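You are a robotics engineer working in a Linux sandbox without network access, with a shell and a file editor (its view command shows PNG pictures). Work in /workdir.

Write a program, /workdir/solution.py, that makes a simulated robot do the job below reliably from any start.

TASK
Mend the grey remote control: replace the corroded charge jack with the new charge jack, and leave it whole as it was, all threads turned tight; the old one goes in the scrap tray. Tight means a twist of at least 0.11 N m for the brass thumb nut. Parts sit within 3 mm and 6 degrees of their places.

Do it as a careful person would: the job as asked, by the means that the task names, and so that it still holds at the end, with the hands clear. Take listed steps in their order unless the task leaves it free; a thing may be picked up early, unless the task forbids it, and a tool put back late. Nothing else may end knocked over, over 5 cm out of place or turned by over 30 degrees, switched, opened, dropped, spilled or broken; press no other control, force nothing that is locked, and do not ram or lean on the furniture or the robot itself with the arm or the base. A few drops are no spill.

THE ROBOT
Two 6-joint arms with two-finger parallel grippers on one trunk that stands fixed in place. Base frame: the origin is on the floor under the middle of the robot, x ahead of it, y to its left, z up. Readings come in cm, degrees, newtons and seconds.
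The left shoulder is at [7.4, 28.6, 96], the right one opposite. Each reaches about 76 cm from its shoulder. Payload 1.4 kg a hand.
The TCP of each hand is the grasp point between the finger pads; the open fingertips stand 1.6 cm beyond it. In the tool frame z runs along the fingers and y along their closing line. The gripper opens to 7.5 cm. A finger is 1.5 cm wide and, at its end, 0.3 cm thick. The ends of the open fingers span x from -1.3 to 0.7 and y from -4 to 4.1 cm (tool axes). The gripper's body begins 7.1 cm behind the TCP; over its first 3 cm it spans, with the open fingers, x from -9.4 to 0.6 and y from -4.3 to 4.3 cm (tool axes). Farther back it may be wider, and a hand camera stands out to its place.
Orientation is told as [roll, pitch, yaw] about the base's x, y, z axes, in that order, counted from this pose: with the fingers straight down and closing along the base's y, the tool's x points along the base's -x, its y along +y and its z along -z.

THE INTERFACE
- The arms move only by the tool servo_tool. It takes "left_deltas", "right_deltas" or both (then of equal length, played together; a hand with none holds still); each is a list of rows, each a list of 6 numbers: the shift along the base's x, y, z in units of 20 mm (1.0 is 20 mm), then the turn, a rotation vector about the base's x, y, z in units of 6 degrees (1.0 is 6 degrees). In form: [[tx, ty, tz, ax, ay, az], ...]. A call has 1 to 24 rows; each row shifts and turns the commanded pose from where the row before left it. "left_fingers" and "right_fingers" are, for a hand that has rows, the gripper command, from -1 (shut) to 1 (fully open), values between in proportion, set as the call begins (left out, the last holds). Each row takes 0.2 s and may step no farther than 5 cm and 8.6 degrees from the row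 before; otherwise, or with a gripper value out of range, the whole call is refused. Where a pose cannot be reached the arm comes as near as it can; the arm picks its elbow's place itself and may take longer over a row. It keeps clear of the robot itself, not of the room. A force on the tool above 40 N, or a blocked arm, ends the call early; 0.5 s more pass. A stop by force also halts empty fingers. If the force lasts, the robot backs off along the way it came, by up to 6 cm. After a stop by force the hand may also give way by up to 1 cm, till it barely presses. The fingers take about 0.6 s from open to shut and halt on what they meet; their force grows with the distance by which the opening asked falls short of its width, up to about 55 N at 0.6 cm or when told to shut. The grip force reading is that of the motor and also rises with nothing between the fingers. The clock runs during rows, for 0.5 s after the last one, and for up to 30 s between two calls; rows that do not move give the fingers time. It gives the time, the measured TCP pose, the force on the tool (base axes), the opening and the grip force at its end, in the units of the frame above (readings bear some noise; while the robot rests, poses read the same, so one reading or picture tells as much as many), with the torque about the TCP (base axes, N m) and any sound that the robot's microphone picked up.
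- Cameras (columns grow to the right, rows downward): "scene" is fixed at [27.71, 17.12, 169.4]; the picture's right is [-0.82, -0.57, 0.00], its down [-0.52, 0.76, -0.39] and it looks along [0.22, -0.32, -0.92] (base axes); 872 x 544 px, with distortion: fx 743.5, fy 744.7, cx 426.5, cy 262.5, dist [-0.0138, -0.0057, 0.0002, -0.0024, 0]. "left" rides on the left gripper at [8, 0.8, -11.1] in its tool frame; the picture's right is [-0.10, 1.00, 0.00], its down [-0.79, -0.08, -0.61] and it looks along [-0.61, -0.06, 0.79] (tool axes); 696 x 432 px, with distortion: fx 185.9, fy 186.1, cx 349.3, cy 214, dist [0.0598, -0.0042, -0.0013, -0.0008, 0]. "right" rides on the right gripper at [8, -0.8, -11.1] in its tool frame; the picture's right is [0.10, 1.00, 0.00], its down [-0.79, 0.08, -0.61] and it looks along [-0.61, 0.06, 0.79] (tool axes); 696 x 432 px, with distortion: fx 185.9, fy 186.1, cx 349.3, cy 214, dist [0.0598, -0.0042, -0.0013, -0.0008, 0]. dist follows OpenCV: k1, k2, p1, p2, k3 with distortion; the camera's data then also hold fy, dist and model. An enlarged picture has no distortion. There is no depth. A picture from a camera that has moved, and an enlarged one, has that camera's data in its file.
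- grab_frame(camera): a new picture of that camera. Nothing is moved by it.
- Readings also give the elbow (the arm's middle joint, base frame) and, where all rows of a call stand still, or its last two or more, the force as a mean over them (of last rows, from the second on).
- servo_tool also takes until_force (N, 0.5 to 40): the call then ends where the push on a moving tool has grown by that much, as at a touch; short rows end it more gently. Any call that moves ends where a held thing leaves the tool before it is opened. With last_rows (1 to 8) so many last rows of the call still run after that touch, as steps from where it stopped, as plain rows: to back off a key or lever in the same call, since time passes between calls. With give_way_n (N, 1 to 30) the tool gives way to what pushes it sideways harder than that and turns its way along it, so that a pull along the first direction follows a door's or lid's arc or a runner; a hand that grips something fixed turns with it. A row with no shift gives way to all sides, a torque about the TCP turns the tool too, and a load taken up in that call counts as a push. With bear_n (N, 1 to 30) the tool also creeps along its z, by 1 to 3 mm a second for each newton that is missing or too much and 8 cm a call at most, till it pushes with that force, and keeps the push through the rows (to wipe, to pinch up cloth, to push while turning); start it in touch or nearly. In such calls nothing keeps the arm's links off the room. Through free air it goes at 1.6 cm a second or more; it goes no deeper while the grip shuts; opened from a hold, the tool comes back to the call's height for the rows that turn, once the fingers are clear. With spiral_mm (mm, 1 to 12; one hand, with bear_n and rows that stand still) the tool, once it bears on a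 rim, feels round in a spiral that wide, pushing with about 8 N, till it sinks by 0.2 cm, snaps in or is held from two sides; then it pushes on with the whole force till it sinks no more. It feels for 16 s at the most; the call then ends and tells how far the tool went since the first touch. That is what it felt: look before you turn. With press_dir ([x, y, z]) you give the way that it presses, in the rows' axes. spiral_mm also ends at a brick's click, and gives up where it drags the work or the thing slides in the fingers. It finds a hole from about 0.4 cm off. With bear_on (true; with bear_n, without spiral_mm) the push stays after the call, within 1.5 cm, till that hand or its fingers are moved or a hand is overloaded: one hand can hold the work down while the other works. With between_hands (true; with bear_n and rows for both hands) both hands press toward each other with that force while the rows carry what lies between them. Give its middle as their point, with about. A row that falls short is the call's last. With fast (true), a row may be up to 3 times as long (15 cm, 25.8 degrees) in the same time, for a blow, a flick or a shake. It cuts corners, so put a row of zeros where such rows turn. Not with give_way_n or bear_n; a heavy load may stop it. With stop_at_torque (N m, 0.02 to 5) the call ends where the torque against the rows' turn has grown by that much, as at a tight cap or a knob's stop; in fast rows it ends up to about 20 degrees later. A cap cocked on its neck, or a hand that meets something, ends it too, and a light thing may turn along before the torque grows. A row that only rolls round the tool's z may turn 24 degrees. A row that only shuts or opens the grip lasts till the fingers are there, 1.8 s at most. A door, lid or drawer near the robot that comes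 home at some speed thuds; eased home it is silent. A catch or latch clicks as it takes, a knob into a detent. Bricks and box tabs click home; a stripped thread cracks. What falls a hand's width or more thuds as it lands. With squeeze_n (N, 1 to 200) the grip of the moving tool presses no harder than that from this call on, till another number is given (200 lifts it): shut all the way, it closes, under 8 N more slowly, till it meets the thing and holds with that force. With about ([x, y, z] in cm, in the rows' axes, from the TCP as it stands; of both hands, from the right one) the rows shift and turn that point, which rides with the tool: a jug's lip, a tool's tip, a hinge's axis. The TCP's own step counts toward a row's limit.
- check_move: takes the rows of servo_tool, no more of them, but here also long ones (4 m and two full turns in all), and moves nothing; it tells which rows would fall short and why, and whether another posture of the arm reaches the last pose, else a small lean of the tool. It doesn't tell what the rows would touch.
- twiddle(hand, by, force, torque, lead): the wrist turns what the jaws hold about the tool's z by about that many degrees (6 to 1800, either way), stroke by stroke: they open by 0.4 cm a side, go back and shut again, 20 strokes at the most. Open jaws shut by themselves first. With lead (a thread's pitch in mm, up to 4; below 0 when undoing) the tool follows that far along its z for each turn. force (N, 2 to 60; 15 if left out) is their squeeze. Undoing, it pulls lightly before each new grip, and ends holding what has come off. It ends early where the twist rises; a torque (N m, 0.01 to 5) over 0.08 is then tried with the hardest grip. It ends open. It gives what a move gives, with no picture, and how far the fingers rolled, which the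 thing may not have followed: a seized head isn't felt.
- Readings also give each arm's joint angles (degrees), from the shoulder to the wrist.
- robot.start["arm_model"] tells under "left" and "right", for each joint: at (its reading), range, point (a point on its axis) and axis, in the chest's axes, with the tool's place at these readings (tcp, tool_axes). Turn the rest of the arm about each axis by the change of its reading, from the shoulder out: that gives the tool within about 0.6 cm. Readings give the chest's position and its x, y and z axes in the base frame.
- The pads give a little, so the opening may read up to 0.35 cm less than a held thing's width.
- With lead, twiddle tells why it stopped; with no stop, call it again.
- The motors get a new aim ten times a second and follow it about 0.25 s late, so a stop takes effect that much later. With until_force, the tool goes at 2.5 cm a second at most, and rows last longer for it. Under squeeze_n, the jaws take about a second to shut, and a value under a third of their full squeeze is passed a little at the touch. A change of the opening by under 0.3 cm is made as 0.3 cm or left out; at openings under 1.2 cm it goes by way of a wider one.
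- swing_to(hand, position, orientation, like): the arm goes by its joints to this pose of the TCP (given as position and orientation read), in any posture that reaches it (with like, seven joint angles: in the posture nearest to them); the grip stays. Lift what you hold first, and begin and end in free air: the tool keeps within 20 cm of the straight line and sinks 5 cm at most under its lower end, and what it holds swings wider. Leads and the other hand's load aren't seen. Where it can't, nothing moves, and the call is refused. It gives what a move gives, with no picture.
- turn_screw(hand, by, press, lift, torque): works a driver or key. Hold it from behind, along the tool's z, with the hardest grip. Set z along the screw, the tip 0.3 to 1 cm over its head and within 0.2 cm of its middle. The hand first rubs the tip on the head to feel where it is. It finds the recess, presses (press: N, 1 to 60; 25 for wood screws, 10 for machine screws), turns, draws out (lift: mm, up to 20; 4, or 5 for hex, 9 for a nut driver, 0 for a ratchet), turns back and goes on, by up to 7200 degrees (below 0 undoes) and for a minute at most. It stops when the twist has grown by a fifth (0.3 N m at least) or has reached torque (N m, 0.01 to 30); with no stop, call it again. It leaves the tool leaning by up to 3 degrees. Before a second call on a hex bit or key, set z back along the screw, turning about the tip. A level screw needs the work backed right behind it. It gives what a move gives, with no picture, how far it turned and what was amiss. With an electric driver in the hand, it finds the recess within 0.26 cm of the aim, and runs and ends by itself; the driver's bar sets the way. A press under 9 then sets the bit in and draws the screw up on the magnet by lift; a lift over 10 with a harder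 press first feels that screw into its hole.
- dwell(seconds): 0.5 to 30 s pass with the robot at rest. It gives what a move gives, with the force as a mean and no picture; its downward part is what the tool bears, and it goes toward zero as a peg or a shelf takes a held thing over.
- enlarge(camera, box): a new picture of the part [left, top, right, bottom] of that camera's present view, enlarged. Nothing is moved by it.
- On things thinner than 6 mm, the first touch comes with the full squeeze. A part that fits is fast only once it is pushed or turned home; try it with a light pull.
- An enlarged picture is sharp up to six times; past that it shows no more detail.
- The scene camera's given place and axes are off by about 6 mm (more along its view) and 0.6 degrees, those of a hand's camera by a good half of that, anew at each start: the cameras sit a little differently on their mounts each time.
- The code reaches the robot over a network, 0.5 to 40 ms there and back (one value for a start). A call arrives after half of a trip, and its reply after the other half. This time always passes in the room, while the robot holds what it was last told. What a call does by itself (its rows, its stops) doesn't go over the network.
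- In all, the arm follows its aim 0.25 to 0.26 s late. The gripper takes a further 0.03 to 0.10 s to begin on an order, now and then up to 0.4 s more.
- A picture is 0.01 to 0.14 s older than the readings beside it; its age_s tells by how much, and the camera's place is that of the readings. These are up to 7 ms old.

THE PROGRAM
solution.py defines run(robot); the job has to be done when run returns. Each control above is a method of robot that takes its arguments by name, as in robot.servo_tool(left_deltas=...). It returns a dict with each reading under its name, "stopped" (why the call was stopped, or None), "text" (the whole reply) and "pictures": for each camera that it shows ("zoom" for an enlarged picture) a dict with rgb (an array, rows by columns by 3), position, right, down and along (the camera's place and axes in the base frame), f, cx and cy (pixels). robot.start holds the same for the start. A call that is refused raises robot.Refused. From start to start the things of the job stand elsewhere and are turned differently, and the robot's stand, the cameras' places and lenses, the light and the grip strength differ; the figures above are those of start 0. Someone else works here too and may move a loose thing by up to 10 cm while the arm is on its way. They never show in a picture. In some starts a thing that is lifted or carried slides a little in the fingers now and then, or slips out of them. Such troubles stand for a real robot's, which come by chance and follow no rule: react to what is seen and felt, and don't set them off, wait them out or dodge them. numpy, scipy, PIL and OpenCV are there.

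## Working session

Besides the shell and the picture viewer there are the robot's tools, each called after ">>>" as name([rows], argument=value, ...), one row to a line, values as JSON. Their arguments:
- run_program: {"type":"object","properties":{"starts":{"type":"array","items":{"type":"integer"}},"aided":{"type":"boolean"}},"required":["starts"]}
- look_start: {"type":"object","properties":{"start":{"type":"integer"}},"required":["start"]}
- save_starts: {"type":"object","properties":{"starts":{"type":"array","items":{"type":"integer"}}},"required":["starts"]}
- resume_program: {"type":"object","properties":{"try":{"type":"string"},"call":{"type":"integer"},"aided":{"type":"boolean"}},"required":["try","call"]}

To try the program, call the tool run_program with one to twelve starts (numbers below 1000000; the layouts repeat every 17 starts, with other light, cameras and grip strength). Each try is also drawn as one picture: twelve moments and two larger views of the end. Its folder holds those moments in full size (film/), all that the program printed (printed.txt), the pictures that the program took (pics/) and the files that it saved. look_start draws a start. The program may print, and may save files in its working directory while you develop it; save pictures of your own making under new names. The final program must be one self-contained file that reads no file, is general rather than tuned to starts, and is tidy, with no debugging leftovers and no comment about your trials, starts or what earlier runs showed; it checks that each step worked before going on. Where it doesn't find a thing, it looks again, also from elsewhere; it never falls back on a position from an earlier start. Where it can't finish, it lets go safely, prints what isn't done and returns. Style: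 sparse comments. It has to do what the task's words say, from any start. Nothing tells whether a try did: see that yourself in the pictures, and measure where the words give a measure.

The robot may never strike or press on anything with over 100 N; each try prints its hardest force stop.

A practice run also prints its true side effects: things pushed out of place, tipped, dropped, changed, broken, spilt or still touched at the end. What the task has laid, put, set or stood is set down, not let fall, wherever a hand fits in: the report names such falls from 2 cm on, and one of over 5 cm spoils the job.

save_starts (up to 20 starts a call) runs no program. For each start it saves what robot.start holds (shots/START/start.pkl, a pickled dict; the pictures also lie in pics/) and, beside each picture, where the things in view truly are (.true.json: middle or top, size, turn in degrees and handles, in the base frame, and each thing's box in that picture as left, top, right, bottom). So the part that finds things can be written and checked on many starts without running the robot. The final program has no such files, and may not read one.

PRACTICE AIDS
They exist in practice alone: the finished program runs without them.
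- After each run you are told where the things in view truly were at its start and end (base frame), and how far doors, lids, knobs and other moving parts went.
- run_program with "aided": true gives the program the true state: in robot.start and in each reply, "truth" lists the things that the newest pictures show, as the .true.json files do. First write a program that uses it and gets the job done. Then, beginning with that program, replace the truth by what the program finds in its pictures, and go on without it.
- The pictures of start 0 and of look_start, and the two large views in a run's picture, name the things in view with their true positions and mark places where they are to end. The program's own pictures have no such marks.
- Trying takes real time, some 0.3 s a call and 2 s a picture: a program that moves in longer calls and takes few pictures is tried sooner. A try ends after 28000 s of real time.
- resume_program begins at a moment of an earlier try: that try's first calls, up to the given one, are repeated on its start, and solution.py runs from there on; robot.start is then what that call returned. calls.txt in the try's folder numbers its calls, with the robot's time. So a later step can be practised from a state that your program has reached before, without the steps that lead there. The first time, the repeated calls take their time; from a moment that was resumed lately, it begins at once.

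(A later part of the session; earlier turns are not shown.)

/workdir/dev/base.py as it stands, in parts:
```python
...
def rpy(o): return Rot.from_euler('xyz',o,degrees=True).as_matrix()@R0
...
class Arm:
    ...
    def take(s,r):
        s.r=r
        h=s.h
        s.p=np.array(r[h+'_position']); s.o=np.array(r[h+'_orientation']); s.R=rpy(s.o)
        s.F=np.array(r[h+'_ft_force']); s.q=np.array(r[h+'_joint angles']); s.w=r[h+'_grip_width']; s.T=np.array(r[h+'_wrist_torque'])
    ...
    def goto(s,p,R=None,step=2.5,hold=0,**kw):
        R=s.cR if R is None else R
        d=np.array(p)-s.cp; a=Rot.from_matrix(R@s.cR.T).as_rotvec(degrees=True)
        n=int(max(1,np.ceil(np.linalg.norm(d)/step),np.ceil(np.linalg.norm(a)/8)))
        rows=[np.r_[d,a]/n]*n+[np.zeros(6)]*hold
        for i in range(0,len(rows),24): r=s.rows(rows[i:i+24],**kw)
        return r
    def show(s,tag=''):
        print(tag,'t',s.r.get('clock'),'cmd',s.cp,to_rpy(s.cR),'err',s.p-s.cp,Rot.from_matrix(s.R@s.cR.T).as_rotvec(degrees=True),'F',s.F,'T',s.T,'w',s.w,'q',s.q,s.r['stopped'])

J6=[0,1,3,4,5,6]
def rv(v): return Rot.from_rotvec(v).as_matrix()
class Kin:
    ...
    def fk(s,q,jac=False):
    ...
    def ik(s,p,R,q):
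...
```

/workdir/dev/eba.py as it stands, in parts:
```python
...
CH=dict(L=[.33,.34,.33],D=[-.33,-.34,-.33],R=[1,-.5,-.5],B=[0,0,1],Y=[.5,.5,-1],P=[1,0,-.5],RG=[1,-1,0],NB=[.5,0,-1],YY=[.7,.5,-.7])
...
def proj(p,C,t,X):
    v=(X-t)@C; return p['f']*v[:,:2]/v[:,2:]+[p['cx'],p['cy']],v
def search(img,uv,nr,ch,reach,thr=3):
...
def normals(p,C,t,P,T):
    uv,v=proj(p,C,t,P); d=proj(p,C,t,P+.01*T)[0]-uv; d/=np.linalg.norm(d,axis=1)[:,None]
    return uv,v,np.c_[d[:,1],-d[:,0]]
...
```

View /workdir/pics/m.png

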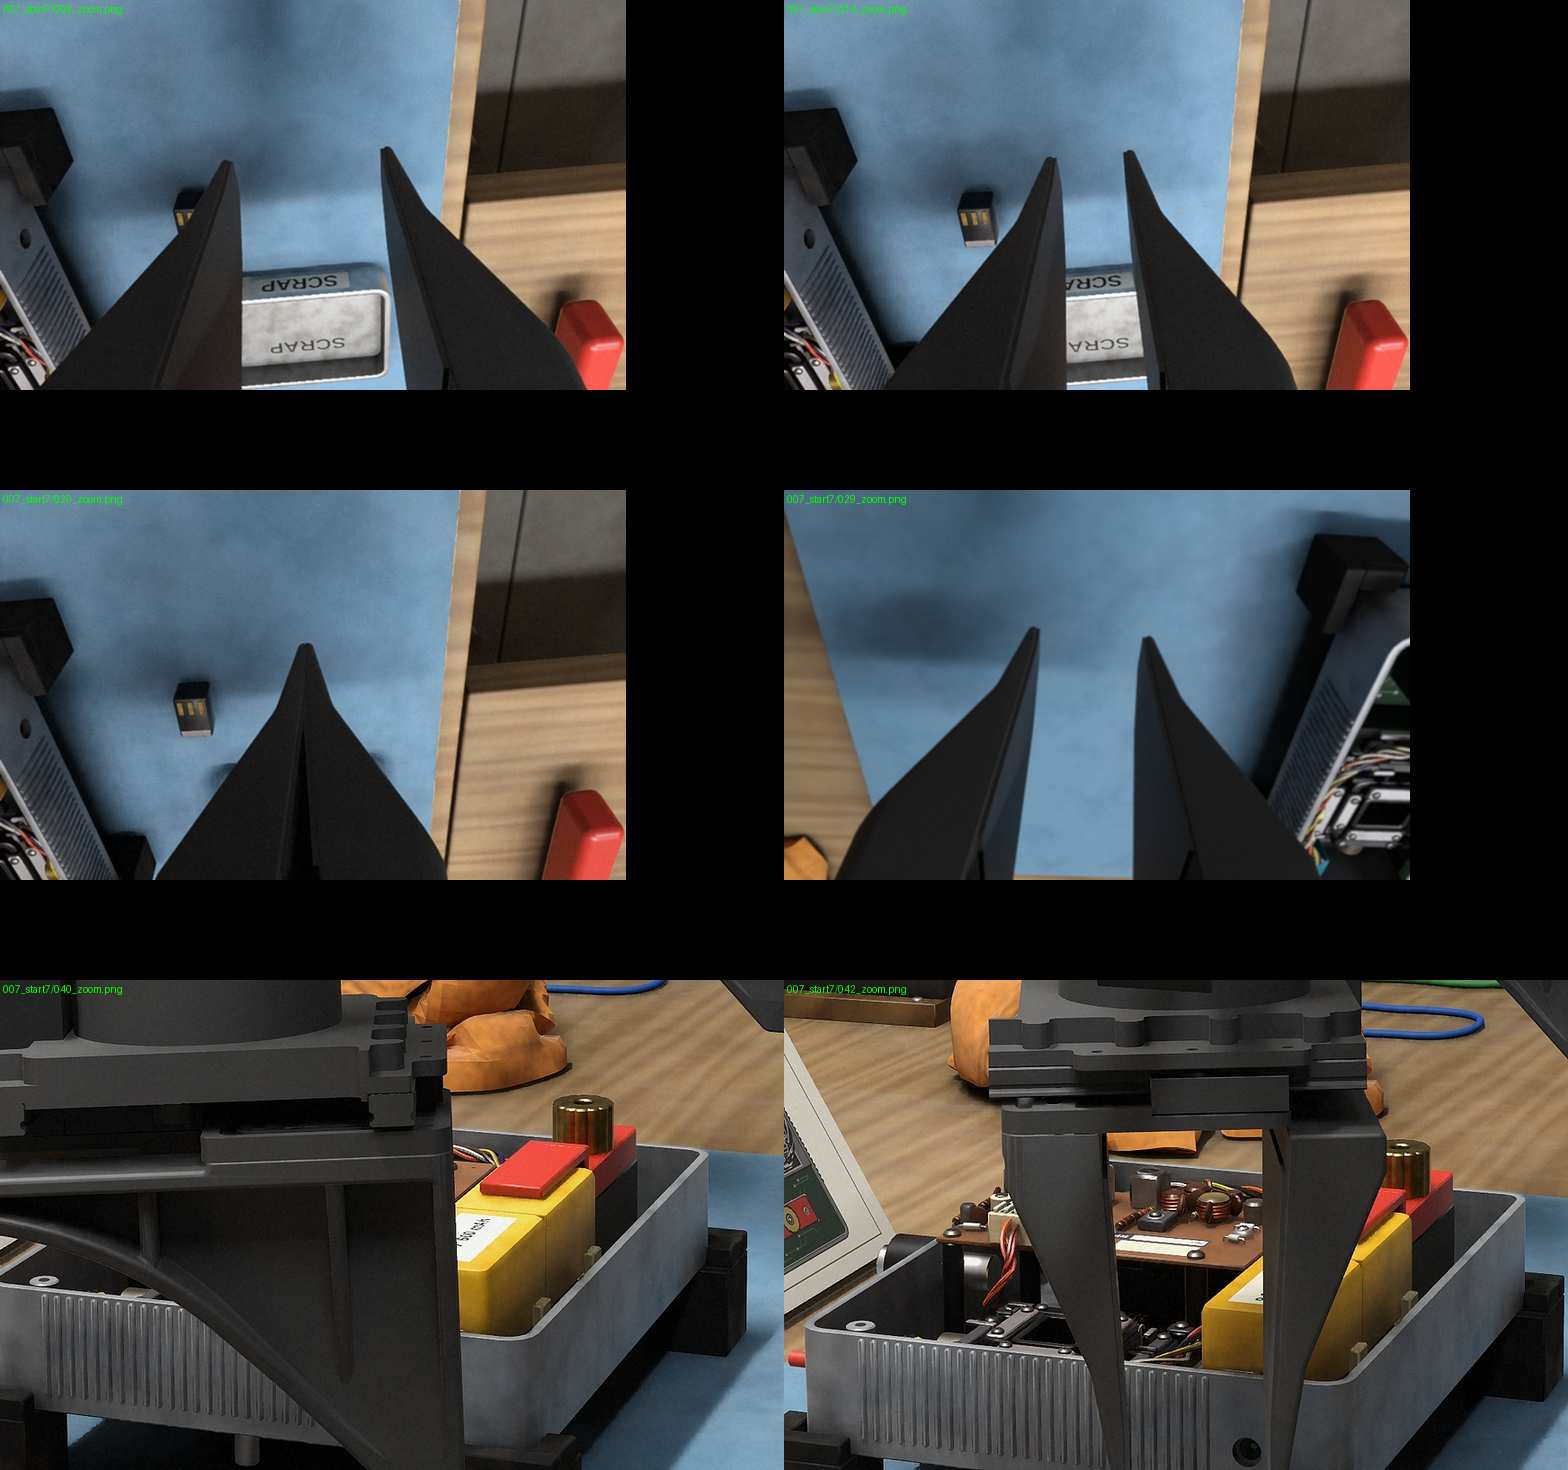

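```bash
cd /workdir; cat > dev/kcal.py <<'EOF'
from eba import *
from scipy.optimize import least_squares
V,Fs=pickle.load(open('dev/views2.pkl','rb'))
D=pickle.load(open('runs/005_start2/log.pkl','rb')); S=D['shots']; st=D['start']
V=[(p,C,(t-[-.159,-.245,7.703])*1.005+[0,0,7.74]) for p,C,t in V]
out={}
for h in ('right','left'):
    K=Kin(st['arm_model'][h]); sg=1 if h=='left' else -1
    data=[]
    for s,(p,C,t) in zip(S,V):
        if s['h']!=h: continue
        Cr=Rot.from_matrix(np.array([p['right'],p['down'],p['along']]).T).as_matrix()
        data.append([s,Cr,p['position'],C,t])
    M=Rot.from_matrix([d[0]['R'].T@d[1] for d in data]).mean().as_matrix(); m=np.mean([d[0]['R'].T@(d[2]-d[0]['p']) for d in data],0)
    print(h,m.round(3).tolist(),M.T.round(4).tolist())
    for d in data:
        R=d[1]@M.T; d.append(K.ik(d[2]-R@m,R,np.radians(d[0]['q'])[J6])); d.append(K.ik(d[0]['cp'],d[0]['cR'],d[5])-d[5])
    def res(x,mode):
        r=[]
        for s,Cr,tr,C,t,q,e in data:
            p,R,J=K.fk(q,True)
            com=R@[-4.4,0,-13]; tau=-(J[2]+np.cross(J[3:].T,com)[:,2])/10
            dq=x[:6]+(x[16:22]*tau if mode>0 else 0)+(x[22:28]*np.tanh(np.degrees(e)*4) if mode>1 else 0)+(x[28:34]*np.tanh(tau*30) if mode>2 else 0)
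            p,R=K.fk(q+np.radians(dq))
            r.append(np.r_[(p+R@(m+x[6:9])-(t*(1+x[15])+[36.9,-5.35,75.2]+x[12:15])),Rot.from_matrix(R@rv(np.radians(x[9:12]))@M@C.T).as_rotvec(degrees=True)])
        return np.array(r)
    sig=np.r_[[2]*6,[.35]*3,[.35]*3,.03,.03,.03,.005,[1]*6,[.3]*6,[.3]*6]
    for mode in range(4):
        f=least_squares(lambda x:np.r_[(res(x,mode)/[.02,.02,.02,.06,.06,.06]).ravel(),x/sig],np.zeros(34)); x=f.x
        print(mode,'off',x[:6],'cam',x[6:12],'+-',np.sqrt(np.diag(np.linalg.inv(f.jac.T@f.jac)))[6:9],'sc %.4f'%x[15],'\n   comp',x[16:22],'bl',x[22:28],x[28:],'res',res(x,mode).std(0).round(3).tolist())
    out[h]=(m+x[6:9],rv(np.radians(x[9:12]))@M)
pickle.dump(out,open('dev/mount2.pkl','wb'))
EOF
python3 dev/kcal.py
```

```text
right [8.029, -0.756, -11.166] [[0.0977, 0.9952, 0.0004], [-0.7866, 0.0775, -0.6126], [-0.6097, 0.0596, 0.7904]]
0 off [ 0.92 -0.6   1.44 -2.87  1.12 -1.48] cam [ 0.03  0.17 -0.15 -0.06  0.06 -0.08] +- [0.01 0.07 0.04] sc 0.0051 
   comp [0. 0. 0. 0. 0. 0.] bl [0. 0. 0. 0. 0. 0.] [0. 0. 0. 0. 0. 0.] res [0.071, 0.1, 0.052, 0.183, 0.211, 0.18]
1 off [ 0.92 -2.04  3.18 -2.79  1.12 -1.48] cam [ 0.02  0.17 -0.05  0.    0.05 -0.08] +- [0.01 0.07 0.04] sc 0.0058 
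   comp [ 0.    0.28 -0.66  1.29  2.65 -0.  ] bl [0. 0. 0. 0. 0. 0.] [0. 0. 0. 0. 0. 0.] res [0.071, 0.102, 0.029, 0.168, 0.175, 0.184]
2 off [ 0.95 -1.78  2.45 -3.    1.05 -1.47] cam [-0.06  0.15 -0.14 -0.01  0.07 -0.08] +- [0.01 0.07 0.04] sc 0.0029 
   comp [ 0.    0.24 -0.33  0.92 -0.85  0.  ] bl [-0.16 -0.01 -0.04 -0.04 -0.22 -0.06] [0. 0. 0. 0. 0. 0.] res [0.059, 0.084, 0.027, 0.151, 0.113, 0.049]
3 off [ 0.97 -1.77  2.48 -3.1   1.07 -1.45] cam [-0.06  0.16 -0.16 -0.04  0.06 -0.08] +- [0.01 0.07 0.04] sc 0.0030 
   comp [-0.    0.25 -0.32 -0.78  1.24  0.  ] bl [-0.16 -0.01 -0.04 -0.05 -0.24 -0.06] [-0.   -0.04  0.06  0.21 -0.14  0.01] res [0.055, 0.085, 0.027, 0.145, 0.103, 0.048]
left [8.09, 0.746, -11.18] [[-0.0973, 0.9953, -0.0005], [-0.7868, -0.0772, -0.6124], [-0.6095, -0.0592, 0.7906]]
0 off [ 0.72 -0.42  1.86 -3.27  0.53 -0.42] cam [ 0.12 -0.02 -0.23 -0.09 -0.03  0.02] +- [0.02 0.08 0.05] sc -0.0011 
   comp [0. 0. 0. 0. 0. 0.] bl [0. 0. 0. 0. 0. 0.] [0. 0. 0. 0. 0. 0.] res [0.047, 0.078, 0.089, 0.146, 0.166, 0.261]
1 off [ 0.71 -0.95  6.67 -3.16  0.57 -0.44] cam [ 0.15 -0.02 -0.24 -0.06 -0.05  0.02] +- [0.02 0.08 0.05] sc 0.0044 
   comp [ 0.    0.05 -1.82  1.8   1.83  0.02] bl [0. 0. 0. 0. 0. 0.] [0. 0. 0. 0. 0. 0.] res [0.048, 0.083, 0.05, 0.155, 0.128, 0.263]
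2 off [ 0.74 -1.89  2.85 -3.16  0.6  -0.28] cam [ 0.08  0.01 -0.16 -0.03 -0.08  0.01] +- [0.02 0.07 0.06] sc 0.0000 
   comp [ 0.    0.28 -0.33  0.91  1.51  0.01] bl [-0.14 -0.12 -0.1  -0.09 -0.05 -0.17] [0. 0. 0. 0. 0. 0.] res [0.041, 0.063, 0.045, 0.164, 0.127, 0.08]
3 off [ 0.73 -1.91  2.94 -3.15  0.61 -0.29] cam [ 0.08  0.01 -0.16 -0.03 -0.07  0.01] +- [0.02 0.07 0.06] sc 0.0003 
   comp [-0.    0.29 -0.39  0.29  0.52  0.01] bl [-0.14 -0.11 -0.09 -0.09 -0.02 -0.17] [-0.   -0.04  0.07  0.08  0.09  0.03] res [0.04, 0.063, 0.044, 0.163, 0.126, 0.08]
```

```bash
cd /workdir
cat > solution.py <<'EOF'
import sys; sys.path.insert(0,'/workdir/dev')
from base import *
def run(robot):
    a=Arm(robot,'right'); b=Arm(robot,'left')
    b.goto([26,36,100])
    K=Kin(robot.start['arm_model']['right'])
    r=robot.swing_to(hand='right',position=[41.9,-5.4,90],orientation=[0,0,90]); a.take(r); a.cp=np.array([41.9,-5.4,90]); a.cR=rpy([0,0,90]); a.show('swing')
    q0=K.ik(a.cp,a.cR,np.radians(a.q)[J6])
    def send(qs):
        rows=[]; p,R=a.cp,a.cR
        for q in qs:
            p2,R2=K.fk(q0+np.radians(q)); rows.append(np.r_[p2-p,Rot.from_matrix(R2@R.T).as_rotvec(degrees=True)]); p,R=p2,R2
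        t=a.r['clock']; a.rows(rows)
        return np.degrees(K.ik(a.p,a.R,q0)-q0), a.r['clock']-t
    band=np.array([.47,1.9,.85,1.05,1.05,.9])
    rng=np.random.default_rng(1)
    pats=dict(
      fast8=[2,-1.85,1.7,-1.55,1.4,-1.3,1.2,-1.1,0],
      fast14=[2,-1.9,1.8,-1.7,1.6,-1.55,1.5,-1.45,1.4,-1.35,1.3,-1.25,1.2,-1.1,0],
      slow=[1.5,1.5,-1.4,-1.4,1.3,1.3,-1.25,-1.25,1.2,1.2,-1.15,-1.15,1.1,1.1,-1,-1,0],
      big8=[3,-2.7,2.4,-2.1,1.9,-1.7,1.5,-1.3,0],
    )
    for name,pat in pats.items():
        E=[];P=[]; c=np.zeros(6)
        for i in range(9):
            c=c+rng.normal(0,.25,6)
            m,t=send([c+band*k for k in pat]); E.append(c-m); P.append(a.p-a.cp)
        print(name,t,'mean',np.mean(E[1:],0),'std',np.std(E[1:],0),'pos',np.std(P[1:],0),np.mean(P[1:],0),a.F)
    for k in (1.2,1.4,1.6,1.8,2.0,2.3,2.6):
        for sg in (1,-1):
            for i in range(2):
                c=m+np.mean(E[1:],0); m2,t=send([c+sg*k*band,c]); print('pulse',sg*k,m2-m); m=m2
EOF
```

```text
(no output)
```

>>> run_program(starts=[2,3], aided=true)

```text
start 2: the program crashed; ended at 4 s after 3 calls; force stops 0; side effects: none; picture: runs/008_start2/film.png
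truly, at the start (base frame, cm): yellow battery pack middle [36.9, 3.0, 81.5], turned -90.0 degrees; red pack clamp middle [36.9, -3.3, 82.4], turned -90.0 degrees; new charge jack middle [31.3, -0.1, 75.9], turned 54.0 degrees; brass thumb nut middle [36.9, -5.4, 83.2], turned -90.0 degrees; scrap tray top [47.0, 18.3, 75.6], turned -90.0 degrees; grey remote control middle [42.9, -1.2, 79.4], turned -90.0 degrees; scrap tray middle [47.0, 18.3, 76.1], turned -90.0 degrees; repair board middle [42.5, -3.2, 76.2], turned -90.0 degrees; orange t-shirt middle [60.8, -47.6, 77.7], its own corners (two of the hem, then the upper outer ends) [[62.8, -53.1, 74.3], [59.1, -47.7, 74.1], [62.5, -38.3, 74.1], [65.7, -45.5, 74.1]], the middle of its top edge [62.5, -43.7, 79.3], 17% lying open; blue lead middle [57.6, -64.5, 74.3]
truly, at the end (base frame, cm): yellow battery pack middle [36.9, 3.0, 81.5], turned -90.0 degrees; red pack clamp middle [36.9, -3.3, 82.4], turned -90.0 degrees; new charge jack middle [31.3, -0.1, 75.9], turned 54.0 degrees; brass thumb nut middle [36.9, -5.4, 83.2], turned -90.0 degrees; scrap tray top [47.0, 18.3, 75.6], turned -90.0 degrees; grey remote control middle [42.9, -1.2, 79.4], turned -90.0 degrees; repair board middle [42.5, -3.2, 76.2], turned -90.0 degrees; scrap tray middle [47.0, 18.3, 76.1], turned -90.0 degrees; repair leaflet middle [75.2, -3.9, 87.3], turned -106.0 degrees; brown carton right bottom flap middle [50.2, 54.5, 74.4], turned to -0.0 degrees (shut 90.0, open 0.0); brown carton back bottom flap middle [49.8, 57.5, 75.1], turned to 0.0 degrees (shut 90.0, open 0.0)
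truly, parts that move: brown carton right bottom flap turns from 90 (shut) to 0 (open) degrees: -0 at the start, -0 to -0 on the way, -0 at the end; brown carton back bottom flap turns from 90 (shut) to 0 (open) degrees: 0 at the start, 0 to 0 on the way, 0 at the end
swing t 4.1 cmd [41.9 -5.4 90. ] [ 0.  0. 90.] err [-0.89  0.21  0.27] [-0.2  0.1 -0.6] F [-5.8 -3.6 -1.3] T [ 0.05  0.   -0.05] w 7.51 q [ 39.8  44.5   0.   60.6  75.2  90.1 -49.6] None
Traceback (most recent call last):
  File "solution.py", line 27, in run
    m,t=send([c+band*k for k in pat]); E.append(c-m); P.append(a.p-a.cp)
        ~~~~^^^^^^^^^^^^^^^^^^^^^^^^^
  File "solution.py", line 13, in send
    t=a.r['clock']; a.rows(rows)
                    ~~~~~~^^^^^^
  File "/workdir/dev/base.py", line 20, in rows
    r=s.robot.servo_tool(**a,**kw)
Refused: row 2 steps farther than a row can; nothing moved

start 3: the program crashed; ended at 4 s after 3 calls; force stops 0; side effects: none; picture: runs/008_start3/film.png
truly, at the start (base frame, cm): yellow battery pack middle [46.9, 2.9, 81.5], turned -90.0 degrees; red pack clamp middle [46.9, -3.3, 82.4], turned -90.0 degrees; new charge jack middle [46.5, 12.6, 75.9], turned 34.0 degrees; brass thumb nut middle [46.9, -5.4, 83.2], turned -90.0 degrees; scrap tray top [52.0, 20.2, 75.6], turned -13.0 degrees; grey remote control middle [52.9, -1.2, 79.4], turned -90.0 degrees; scrap tray middle [52.0, 20.2, 76.1], turned -13.0 degrees; repair board middle [52.5, -3.2, 76.2], turned -90.0 degrees
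truly, at the end (base frame, cm): yellow battery pack middle [46.9, 2.9, 81.5], turned -90.0 degrees; red pack clamp middle [46.9, -3.3, 82.4], turned -90.0 degrees; new charge jack middle [46.5, 12.6, 75.9], turned 34.0 degrees; brass thumb nut middle [46.9, -5.4, 83.2], turned -90.0 degrees; scrap tray top [52.0, 20.2, 75.6], turned -13.0 degrees; grey remote control middle [52.9, -1.2, 79.4], turned -90.0 degrees; repair board middle [52.5, -3.2, 76.2], turned -90.0 degrees; scrap tray middle [52.0, 20.2, 76.1], turned -13.0 degrees; repair leaflet middle [82.0, 1.0, 87.3], turned -88.0 degrees
swing t 3.6 cmd [41.9 -5.4 90. ] [ 0.  0. 90.] err [-1.19 -0.59  0.05] [-0.52  1.92 -4.81] F [-4.3 -3.3 -1.3] T [-0.01  0.11 -0.08] w 7.5 q [ 38.7  45.    0.   60.2  76.6  89.2 -46.5] None
Traceback (most recent call last):
  File "solution.py", line 27, in run
    m,t=send([c+band*k for k in pat]); E.append(c-m); P.append(a.p-a.cp)
        ~~~~^^^^^^^^^^^^^^^^^^^^^^^^^
  File "solution.py", line 13, in send
    t=a.r['clock']; a.rows(rows)
                    ~~~~~~^^^^^^
  File "/workdir/dev/base.py", line 20, in rows
    r=s.robot.servo_tool(**a,**kw)
Refused: row 2 steps farther than a row can; nothing moved
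```

```bash
cd /workdir; sed -i 's/band=np.array(\[.47,1.9,.85,1.05,1.05,.9\])/band=np.array([.47,1.9,-.85,-1.05,1.05,.9])/; s/big8=\[3,-2.7,2.4,/big8=[2.6,-2.5,2.3,/' solution.py
```

```text
(no output)
```

>>> run_program(starts=[2], aided=true)

```text
start 2: the program crashed; ended at 93 s after 30 calls; force stops 0; side effects: none; picture: runs/009_start2/film.png
truly, at the start (base frame, cm): yellow battery pack middle [36.9, 3.0, 81.5], turned -90.0 degrees; red pack clamp middle [36.9, -3.3, 82.4], turned -90.0 degrees; new charge jack middle [31.3, -0.1, 75.9], turned 54.0 degrees; brass thumb nut middle [36.9, -5.4, 83.2], turned -90.0 degrees; scrap tray top [47.0, 18.3, 75.6], turned -90.0 degrees; grey remote control middle [42.9, -1.2, 79.4], turned -90.0 degrees; scrap tray middle [47.0, 18.3, 76.1], turned -90.0 degrees; repair board middle [42.5, -3.2, 76.2], turned -90.0 degrees; orange t-shirt middle [60.8, -47.6, 77.7], its own corners (two of the hem, then the upper outer ends) [[62.8, -53.1, 74.3], [59.1, -47.7, 74.1], [62.5, -38.3, 74.1], [65.7, -45.5, 74.1]], the middle of its top edge [62.5, -43.7, 79.3], 17% lying open; blue lead middle [57.6, -64.5, 74.3]
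truly, at the end (base frame, cm): yellow battery pack middle [36.9, 3.0, 81.5], turned -90.0 degrees; red pack clamp middle [36.9, -3.3, 82.4], turned -90.0 degrees; new charge jack middle [31.3, -0.1, 75.9], turned 54.0 degrees; brass thumb nut middle [36.9, -5.4, 83.2], turned -90.0 degrees; scrap tray top [47.0, 18.3, 75.6], turned -90.0 degrees; grey remote control middle [42.9, -1.2, 79.4], turned -90.0 degrees; repair board middle [42.5, -3.2, 76.2], turned -90.0 degrees; scrap tray middle [47.0, 18.3, 76.1], turned -90.0 degrees; repair leaflet middle [75.2, -3.9, 87.3], turned -106.0 degrees; brown carton right bottom flap middle [50.2, 54.5, 74.4], turned to -0.0 degrees (shut 90.0, open 0.0); brown carton back bottom flap middle [49.8, 57.5, 75.1], turned to 0.0 degrees (shut 90.0, open 0.0); brown carton right wall middle [58.0, 54.5, 74.4], turned to 2.0 degrees (shut 90.0, open 0.0)
truly, parts that move: brown carton right bottom flap turns from 90 (shut) to 0 (open) degrees: -0 at the start, -0 to -0 on the way, -0 at the end; brown carton back bottom flap turns from 90 (shut) to 0 (open) degrees: 0 at the start, 0 to 0 on the way, 0 at the end; brown carton right wall turns from 90 (shut) to 0 (open) degrees: 2 at the start, 2 to 2 on the way, 2 at the end
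swing t 4.1 cmd [41.9 -5.4 90. ] [ 0.  0. 90.] err [-0.9   0.22  0.33] [-0.1  0.  -0.6] F [-5.7 -3.5 -1.5] T [ 0.01  0.   -0.03] w 7.51 q [ 39.8  44.4   0.   60.6  75.1  90.1 -49.6] None
fast8 2.3999999999999986 mean [-0.07 -0.73 -0.2   0.11 -0.01 -0.24] std [0.16 0.27 0.44 0.23 0.14 0.15] pos [0.1  0.13 0.19] [-0.14 -0.03 -0.61] [-0.3  0.  -1. ]
fast14 3.5999999999999943 mean [ 0.01 -0.44 -0.45  0.07 -0.25 -0.26] std [0.08 0.16 0.36 0.19 0.11 0.07] pos [0.09 0.08 0.04] [-0.13 -0.19 -0.49] [3.3 3.4 0.3]
slow 4.0 mean [ 0.08 -0.62  0.35 -0.35  0.01  0.11] std [0.06 0.19 0.27 0.19 0.06 0.1 ] pos [0.07 0.07 0.06] [-0.   -0.09 -0.3 ] [-1.4 -0.9 -1.1]
Traceback (most recent call last):
  File "solution.py", line 27, in run
    m,t=send([c+band*k for k in pat]); E.append(c-m); P.append(a.p-a.cp)
        ~~~~^^^^^^^^^^^^^^^^^^^^^^^^^
  File "solution.py", line 13, in send
    t=a.r['clock']; a.rows(rows)
                    ~~~~~~^^^^^^
  File "/workdir/dev/base.py", line 20, in rows
    r=s.robot.servo_tool(**a,**kw)
Refused: row 2 steps farther than a row can; nothing moved
```

```bash
cd /workdir; python3 - <<'EOF'
s=open('solution.py').read()
s=s[:s.index("    pats=dict(")]+'''    mid=np.array([0,-.35,-.3,0,0,0]); band=abs(band)
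    m,t=send([mid]); out=[]
    for n,lo,hi in ((1,1.0,2.2),(3,.8,1.7)):
        for i in range(50):
            k=rng.uniform(lo,hi,6)*np.where(rng.random(6)<.5-np.clip(m/4,-.5,.5),1,-1)
            k[1]=np.sign(k[1])*(1+(abs(k[1])-1)*.6)
            c=m+mid; m2,t=send([c+k*band]*n+[c]); out.append((n,k*band+mid,m2-m)); m=m2
    pickle.dump(out,open('log.pkl','wb'))
'''
open('solution.py','w').write(s)
EOF
cat > dev/plot.py <<'EOF'
import numpy as np, cv2
def scatter(sets,xl,yl,title='',W=420,H=300,line=False):
    im=np.full((H,W,3),255,np.uint8); f=lambda x,y:(int((x-xl[0])/(xl[1]-xl[0])*(W-1)),int((yl[1]-y)/(yl[1]-yl[0])*(H-1)))
    for x in np.arange(np.ceil(xl[0]/xl[2]),xl[1]/xl[2])*xl[2]: cv2.line(im,f(x,yl[0]),f(x,yl[1]),(220,)*3); cv2.putText(im,'%g'%x,f(x,yl[0]),0,.35,(0,0,0))
    for y in np.arange(np.ceil(yl[0]/yl[2]),yl[1]/yl[2])*yl[2]: cv2.line(im,f(xl[0],y),f(xl[1],y),(220,)*3); cv2.putText(im,'%g'%round(y,4),f(xl[0],y),0,.35,(0,0,0))
    for (x,y),c in zip(sets,[(0,0,255),(255,0,0),(0,160,0),(0,0,0),(200,0,200),(0,150,200)]):
        p=[f(a,b) for a,b in zip(x,y)]
        for q in p: cv2.circle(im,q,2,c,-1)
        if line: cv2.polylines(im,[np.array(p)],False,c)
    cv2.putText(im,title,(50,15),0,.5,(0,0,0)); cv2.rectangle(im,(0,0),(W-1,H-1),(0,0,0)); return im
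EOF
```

```text
(no output)
```

>>> run_program(starts=[2], aided=true)

```text
start 2: the program ran to its end; ended at 120 s after 103 calls; force stops 0; side effects: none; picture: runs/010_start2/film.png
truly, at the start (base frame, cm): yellow battery pack middle [36.9, 3.0, 81.5], turned -90.0 degrees; red pack clamp middle [36.9, -3.3, 82.4], turned -90.0 degrees; new charge jack middle [31.3, -0.1, 75.9], turned 54.0 degrees; brass thumb nut middle [36.9, -5.4, 83.2], turned -90.0 degrees; scrap tray top [47.0, 18.3, 75.6], turned -90.0 degrees; grey remote control middle [42.9, -1.2, 79.4], turned -90.0 degrees; scrap tray middle [47.0, 18.3, 76.1], turned -90.0 degrees; repair board middle [42.5, -3.2, 76.2], turned -90.0 degrees; orange t-shirt middle [60.8, -47.6, 77.7], its own corners (two of the hem, then the upper outer ends) [[62.8, -53.1, 74.3], [59.1, -47.7, 74.1], [62.5, -38.3, 74.1], [65.7, -45.5, 74.1]], the middle of its top edge [62.5, -43.7, 79.3], 17% lying open; blue lead middle [57.6, -64.5, 74.3]
truly, at the end (base frame, cm): yellow battery pack middle [36.9, 3.0, 81.5], turned -90.0 degrees; red pack clamp middle [36.9, -3.3, 82.4], turned -90.0 degrees; new charge jack middle [31.3, -0.1, 75.9], turned 54.0 degrees; brass thumb nut middle [36.9, -5.4, 83.2], turned -90.0 degrees; scrap tray top [47.0, 18.3, 75.6], turned -90.0 degrees; grey remote control middle [42.9, -1.2, 79.4], turned -90.0 degrees; repair board middle [42.5, -3.2, 76.2], turned -90.0 degrees; scrap tray middle [47.0, 18.3, 76.1], turned -90.0 degrees; repair leaflet middle [75.2, -3.9, 87.3], turned -106.0 degrees; brown carton right bottom flap middle [50.2, 54.5, 74.4], turned to -0.0 degrees (shut 90.0, open 0.0); brown carton back bottom flap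 middle [49.8, 57.5, 75.1], turned to 0.0 degrees (shut 90.0, open 0.0)
truly, parts that move: brown carton right bottom flap turns from 90 (shut) to 0 (open) degrees: -0 at the start, -0 to -0 on the way, -0 at the end; brown carton back bottom flap turns from 90 (shut) to 0 (open) degrees: 0 at the start, 0 to 0 on the way, 0 at the end
swing t 4.1 cmd [41.9 -5.4 90. ] [ 0.  0. 90.] err [-0.9   0.22  0.33] [-0.1  0.  -0.6] F [-5.7 -3.5 -1.5] T [ 0.01  0.   -0.03] w 7.51 q [ 39.8  44.4   0.   60.6  75.1  90.1 -49.6] None
```

```bash
cd /workdir; python3 - <<'EOF'
import sys; sys.path.insert(0,'dev')
from plot import *; import pickle
o=pickle.load(open('runs/010_start2/log.pkl','rb'))
I=[scatter([([a[1][j] for a in o if a[0]==n],[a[2][j] for a in o if a[0]==n]) for n in (1,3)],(-4,4,1) if j==1 else (-2.5,2.5,.5),(-1.2,1.2,.2),f'j{j}') for j in range(6)]
cv2.imwrite('pics/m.png',np.vstack([np.hstack(I[:3]),np.hstack(I[3:])]))
EOF
```

```text
(no output)
```

View /workdir/pics/m.png

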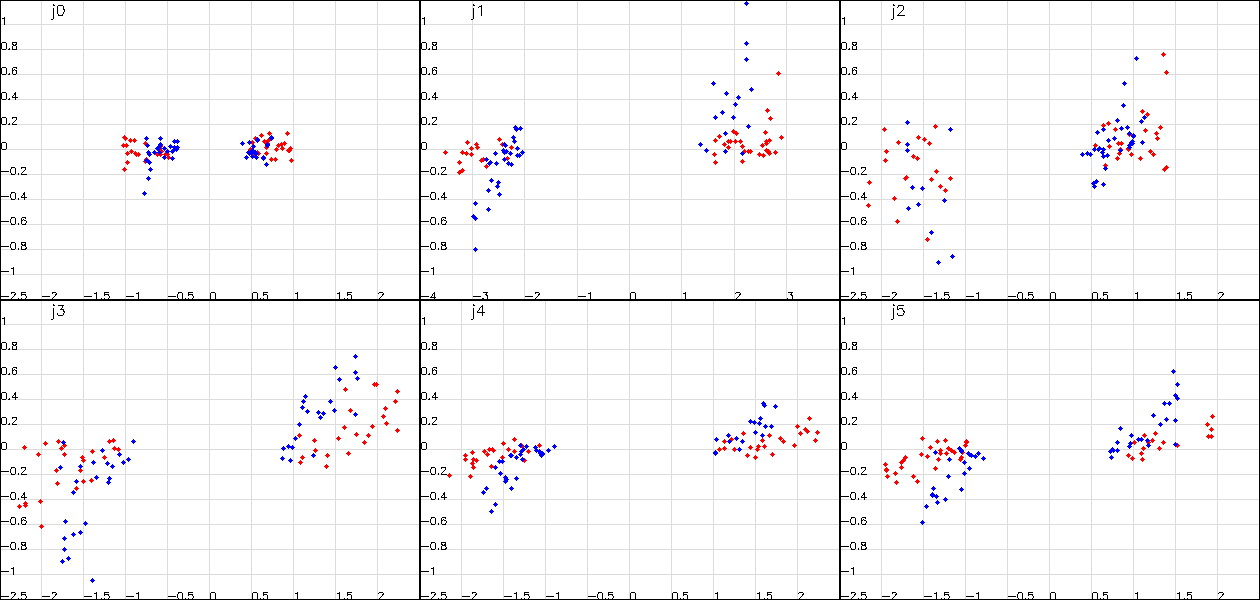

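```bash
cd /workdir
cat > dev/fing.py <<'EOF'
from eba import *
from scipy.optimize import least_squares
D=pickle.load(open('runs/007_start7/log.pkl','rb')); S=[s for s in D['shots'] if s['cam']!='scene' and s['w']>1]
def M(h):
    g=1 if h=='right' else -1
    return Rot.from_matrix(np.array([[.0975*g,.9952,0],[-.7867,.0773*g,-.6125],[-.6096,.0594*g,.7905]]).T).as_matrix(),np.array([8.05,-.76*g,-11.15])
for s in S:
    p=s['pic']; im=p['rgb'].astype(float); m=(im.max(2)<70).astype(np.uint8)
    C,t=M(s['h']); out=[]
    for g in (-1,1):
        u=proj(p,C,t,np.array([[.6,g*(s['w']/2+.1),1.6]]))[0][0]; x,y=u.astype(int)
        w=m[y-25:y+25,x-25:x+25]; r=np.where(w.sum(1)>=4)[0][0]; out+=[u,np.array([x-25+np.where(w[r+1])[0].mean(),y-25+r])-u]
    print(s['h'],s['w'],*out)
ims=[]
for s in (S[3],S[9],S[6]):
    p=s['pic']; C,t=M(s['h']); u=proj(p,C,t,np.array([[.6,0,1.6]]))[0][0].astype(int)
    ims.append(cv2.resize((255*(p['rgb'][u[1]-25:u[1]+95,u[0]-200:u[0]+200]/255)**.6).astype(np.uint8),None,fx=3,fy=3,interpolation=cv2.INTER_CUBIC))
cv2.imwrite('pics/m.png',np.vstack(ims)[...,::-1])
EOF
python3 dev/fing.py
```

```text
left 7.5 [197.46 166.7 ] [-16.96  17.3 ] [501.51 140.77] [ 9.49 16.23]
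left 5.5 [235.88 163.42] [-14.38  17.58] [460.94 144.23] [ 1.06 16.77]
left 3.99 [265.1  160.93] [-13.1   17.07] [430.52 146.82] [-0.02 17.18]
left 2.79 [288.45 158.94] [-12.45  17.06] [406.49 148.87] [-1.49 17.13]
left 1.81 [307.6  157.31] [-11.1   17.69] [386.95 150.54] [-2.95 17.46]
left 1.41 [315.43 156.64] [-10.93  17.36] [378.99 151.22] [-2.99 16.78]
right 7.5 [195.29 140.77] [-16.79   3.23] [499.34 166.7 ] [-1.34  4.3 ]
right 5.5 [235.86 144.23] [-15.36   2.77] [460.92 163.42] [-2.92  5.58]
right 3.99 [266.28 146.82] [-14.28   3.18] [431.7  160.93] [-3.7   5.07]
right 2.79 [290.31 148.87] [-13.31   4.13] [408.35 158.94] [-4.35  5.06]
right 1.81 [309.85 150.54] [-11.85   4.46] [389.2  157.31] [-5.2   4.69]
right 1.41 [317.81 151.22] [-11.81   4.78] [381.37 156.64] [-5.37  5.36]
```

View /workdir/pics/m.png

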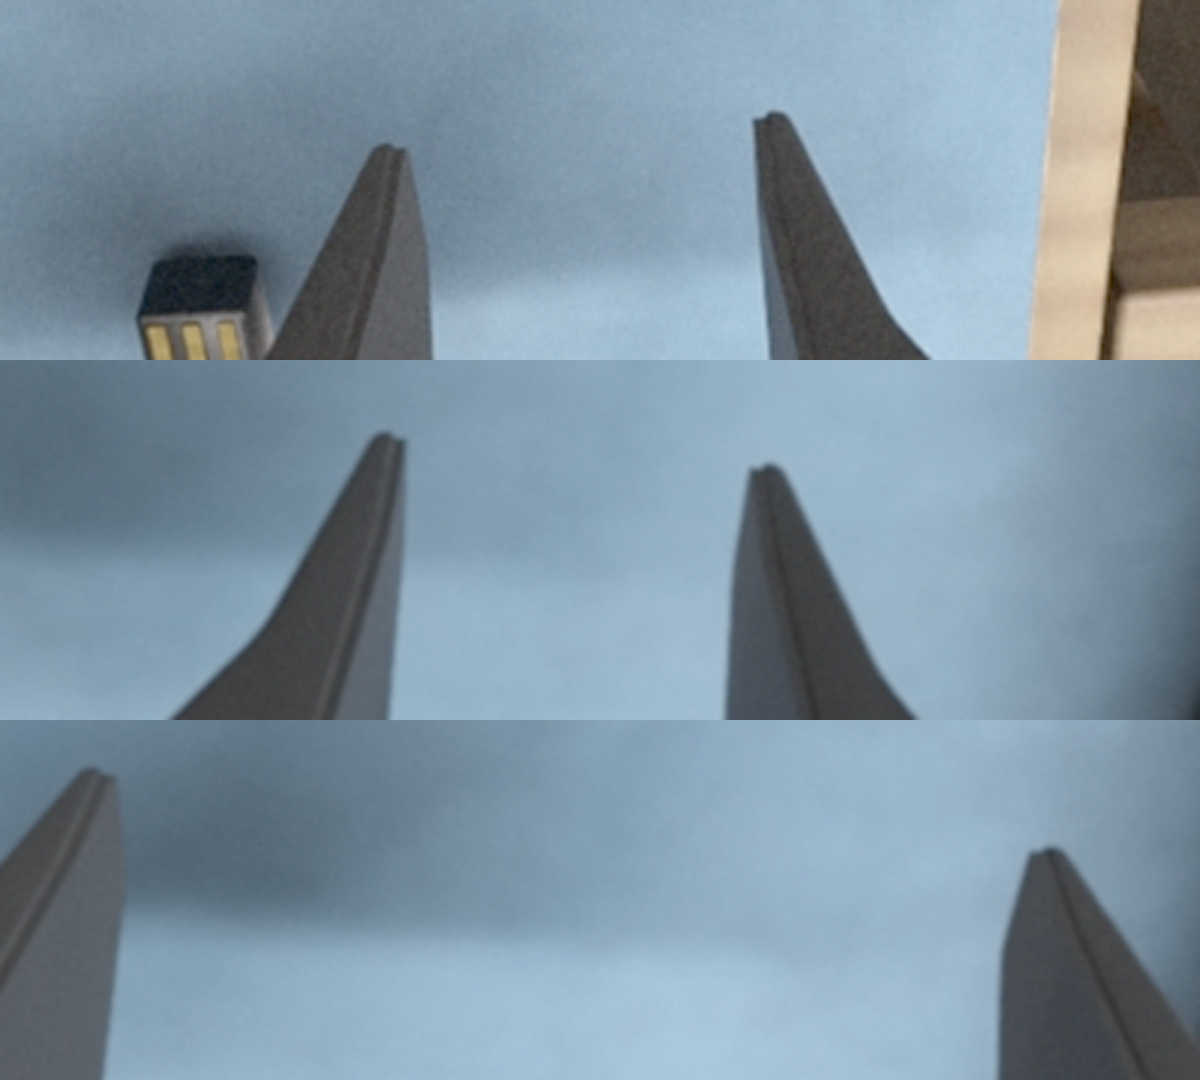

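```bash
cd /workdir; cat > dev/fing2.py <<'EOF'
from eba import *
from scipy.optimize import least_squares
D=pickle.load(open('runs/007_start7/log.pkl','rb')); S=[s for s in D['shots'] if s['cam']!='scene' and s['w']>1.7]
def M(h):
    g=1 if h=='right' else -1
    return Rot.from_matrix(np.array([[.0975*g,.9952,0],[-.7867,.0773*g,-.6125],[-.6096,.0594*g,.7905]]).T).as_matrix(),np.array([8.05,-.76*g,-11.15])
V=np.array([[-2.5,0,-.4],[-.7,0,1.5],[.6,0,1.55],[.6,.26,1.6],[.6,.6,-1.2],[.6,1.3,-3.2]])
x=np.r_[V.ravel(),.65,.1,.1,.45,.2,.3]
seg=[(0,1,20,.02,.9),(1,2,8,.2,.8),(2,3,3,.3,.7),(3,4,20,.12,.85),(4,5,15,.15,.95)]
def pts(x,s):
    V=x[:18].reshape(6,3); P=[];T=[]
    for g in (1,-1):
        W=(V+[0,s['w']/2,0])*[1,g,1]
        for a,b,n,lo,hi in seg: P+=list(W[a]+np.linspace(lo,hi,n)[:,None]*(W[b]-W[a])); T+=[-g*(W[b]-W[a])]*n
    C,t=M(s['h']); return s['pic'],C,t+(x[18:21] if s['h']=='left' else x[21:]),np.array(P),np.array(T)
for reach in (14,10,8,5,3,2,2,2):
    obs=[]
    for s in S:
        uv,v,nr=normals(*pts(x,s)); off,ok,_=search(s['pic']['rgb'].astype(np.float32),uv,nr,np.tile(CH['D'],(len(uv),1)),reach,8); obs.append((uv+nr*off[:,None],nr,ok))
    def res(y): return np.concatenate([((normals(*pts(y,s))[0]-o[0])*o[1]).sum(1)*o[2] for s,o in zip(S,obs)])
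    f=least_squares(lambda y:np.r_[res(y),(y-x)*2,(y[9]-.6)*1e3,(y[11]-1.6)*1e3],x,loss='soft_l1',f_scale=.3); x=f.x
print(x[:18].reshape(6,3).round(3).tolist(),x[18:],np.median(abs(res(x))))
print(np.median(res(x).reshape(len(S),2,-1),0).round(1))
EOF
python3 dev/fing2.py
```

```text
[[-2.305, 0.025, -0.53], [-0.535, 0.0, 1.487], [0.503, 0.021, 1.578], [0.6, 0.267, 1.6], [0.608, 0.763, -1.214], [0.65, 1.888, -3.966]] [ 0.02  0.19  0.64 -0.1   0.2   0.31] 0.17935494047015493
[[-0.9 -0.7 -0.5 -0.3 -0.2 -0.   0.1  0.1  0.2  0.1  0.1 -0.  -0.1 -0.1 -0.3 -0.2 -0.3 -0.3 -0.4 -0.4 -0.1 -0.1 -0.  -0.1 -0.1 -0.1 -0.  -0.   0.1  0.3  0.1  0.1  0.1  0.1  0.   0.   0.  -0.   0.
   0.  -0.  -0.  -0.1 -0.1 -0.1 -0.1 -0.  -0.1 -0.1 -0.1 -0.1 -0.  -0.1 -0.1 -0.1 -0.  -0.1 -0.1 -0.1 -0.1 -0.1 -0.1 -0.1  0.  -0.1  0. ]
 [-0.5 -0.3 -0.   0.   0.1  0.4  0.4  0.4  0.5  0.5  0.4  0.4  0.2  0.2  0.1  0.1  0.1 -0.   0.   0.   0.   0.   0.   0.   0.   0.   0.   0.  -0.2 -0.  -0.1 -0.  -0.  -0.  -0.  -0.  -0.  -0.  -0.
  -0.   0.   0.  -0.   0.   0.   0.1  0.1  0.   0.1  0.   0.1  0.3  0.2  0.2  0.2  0.2  0.2  0.2  0.2  0.2  0.2  0.2  0.2  0.2  0.2  0.1]]
```

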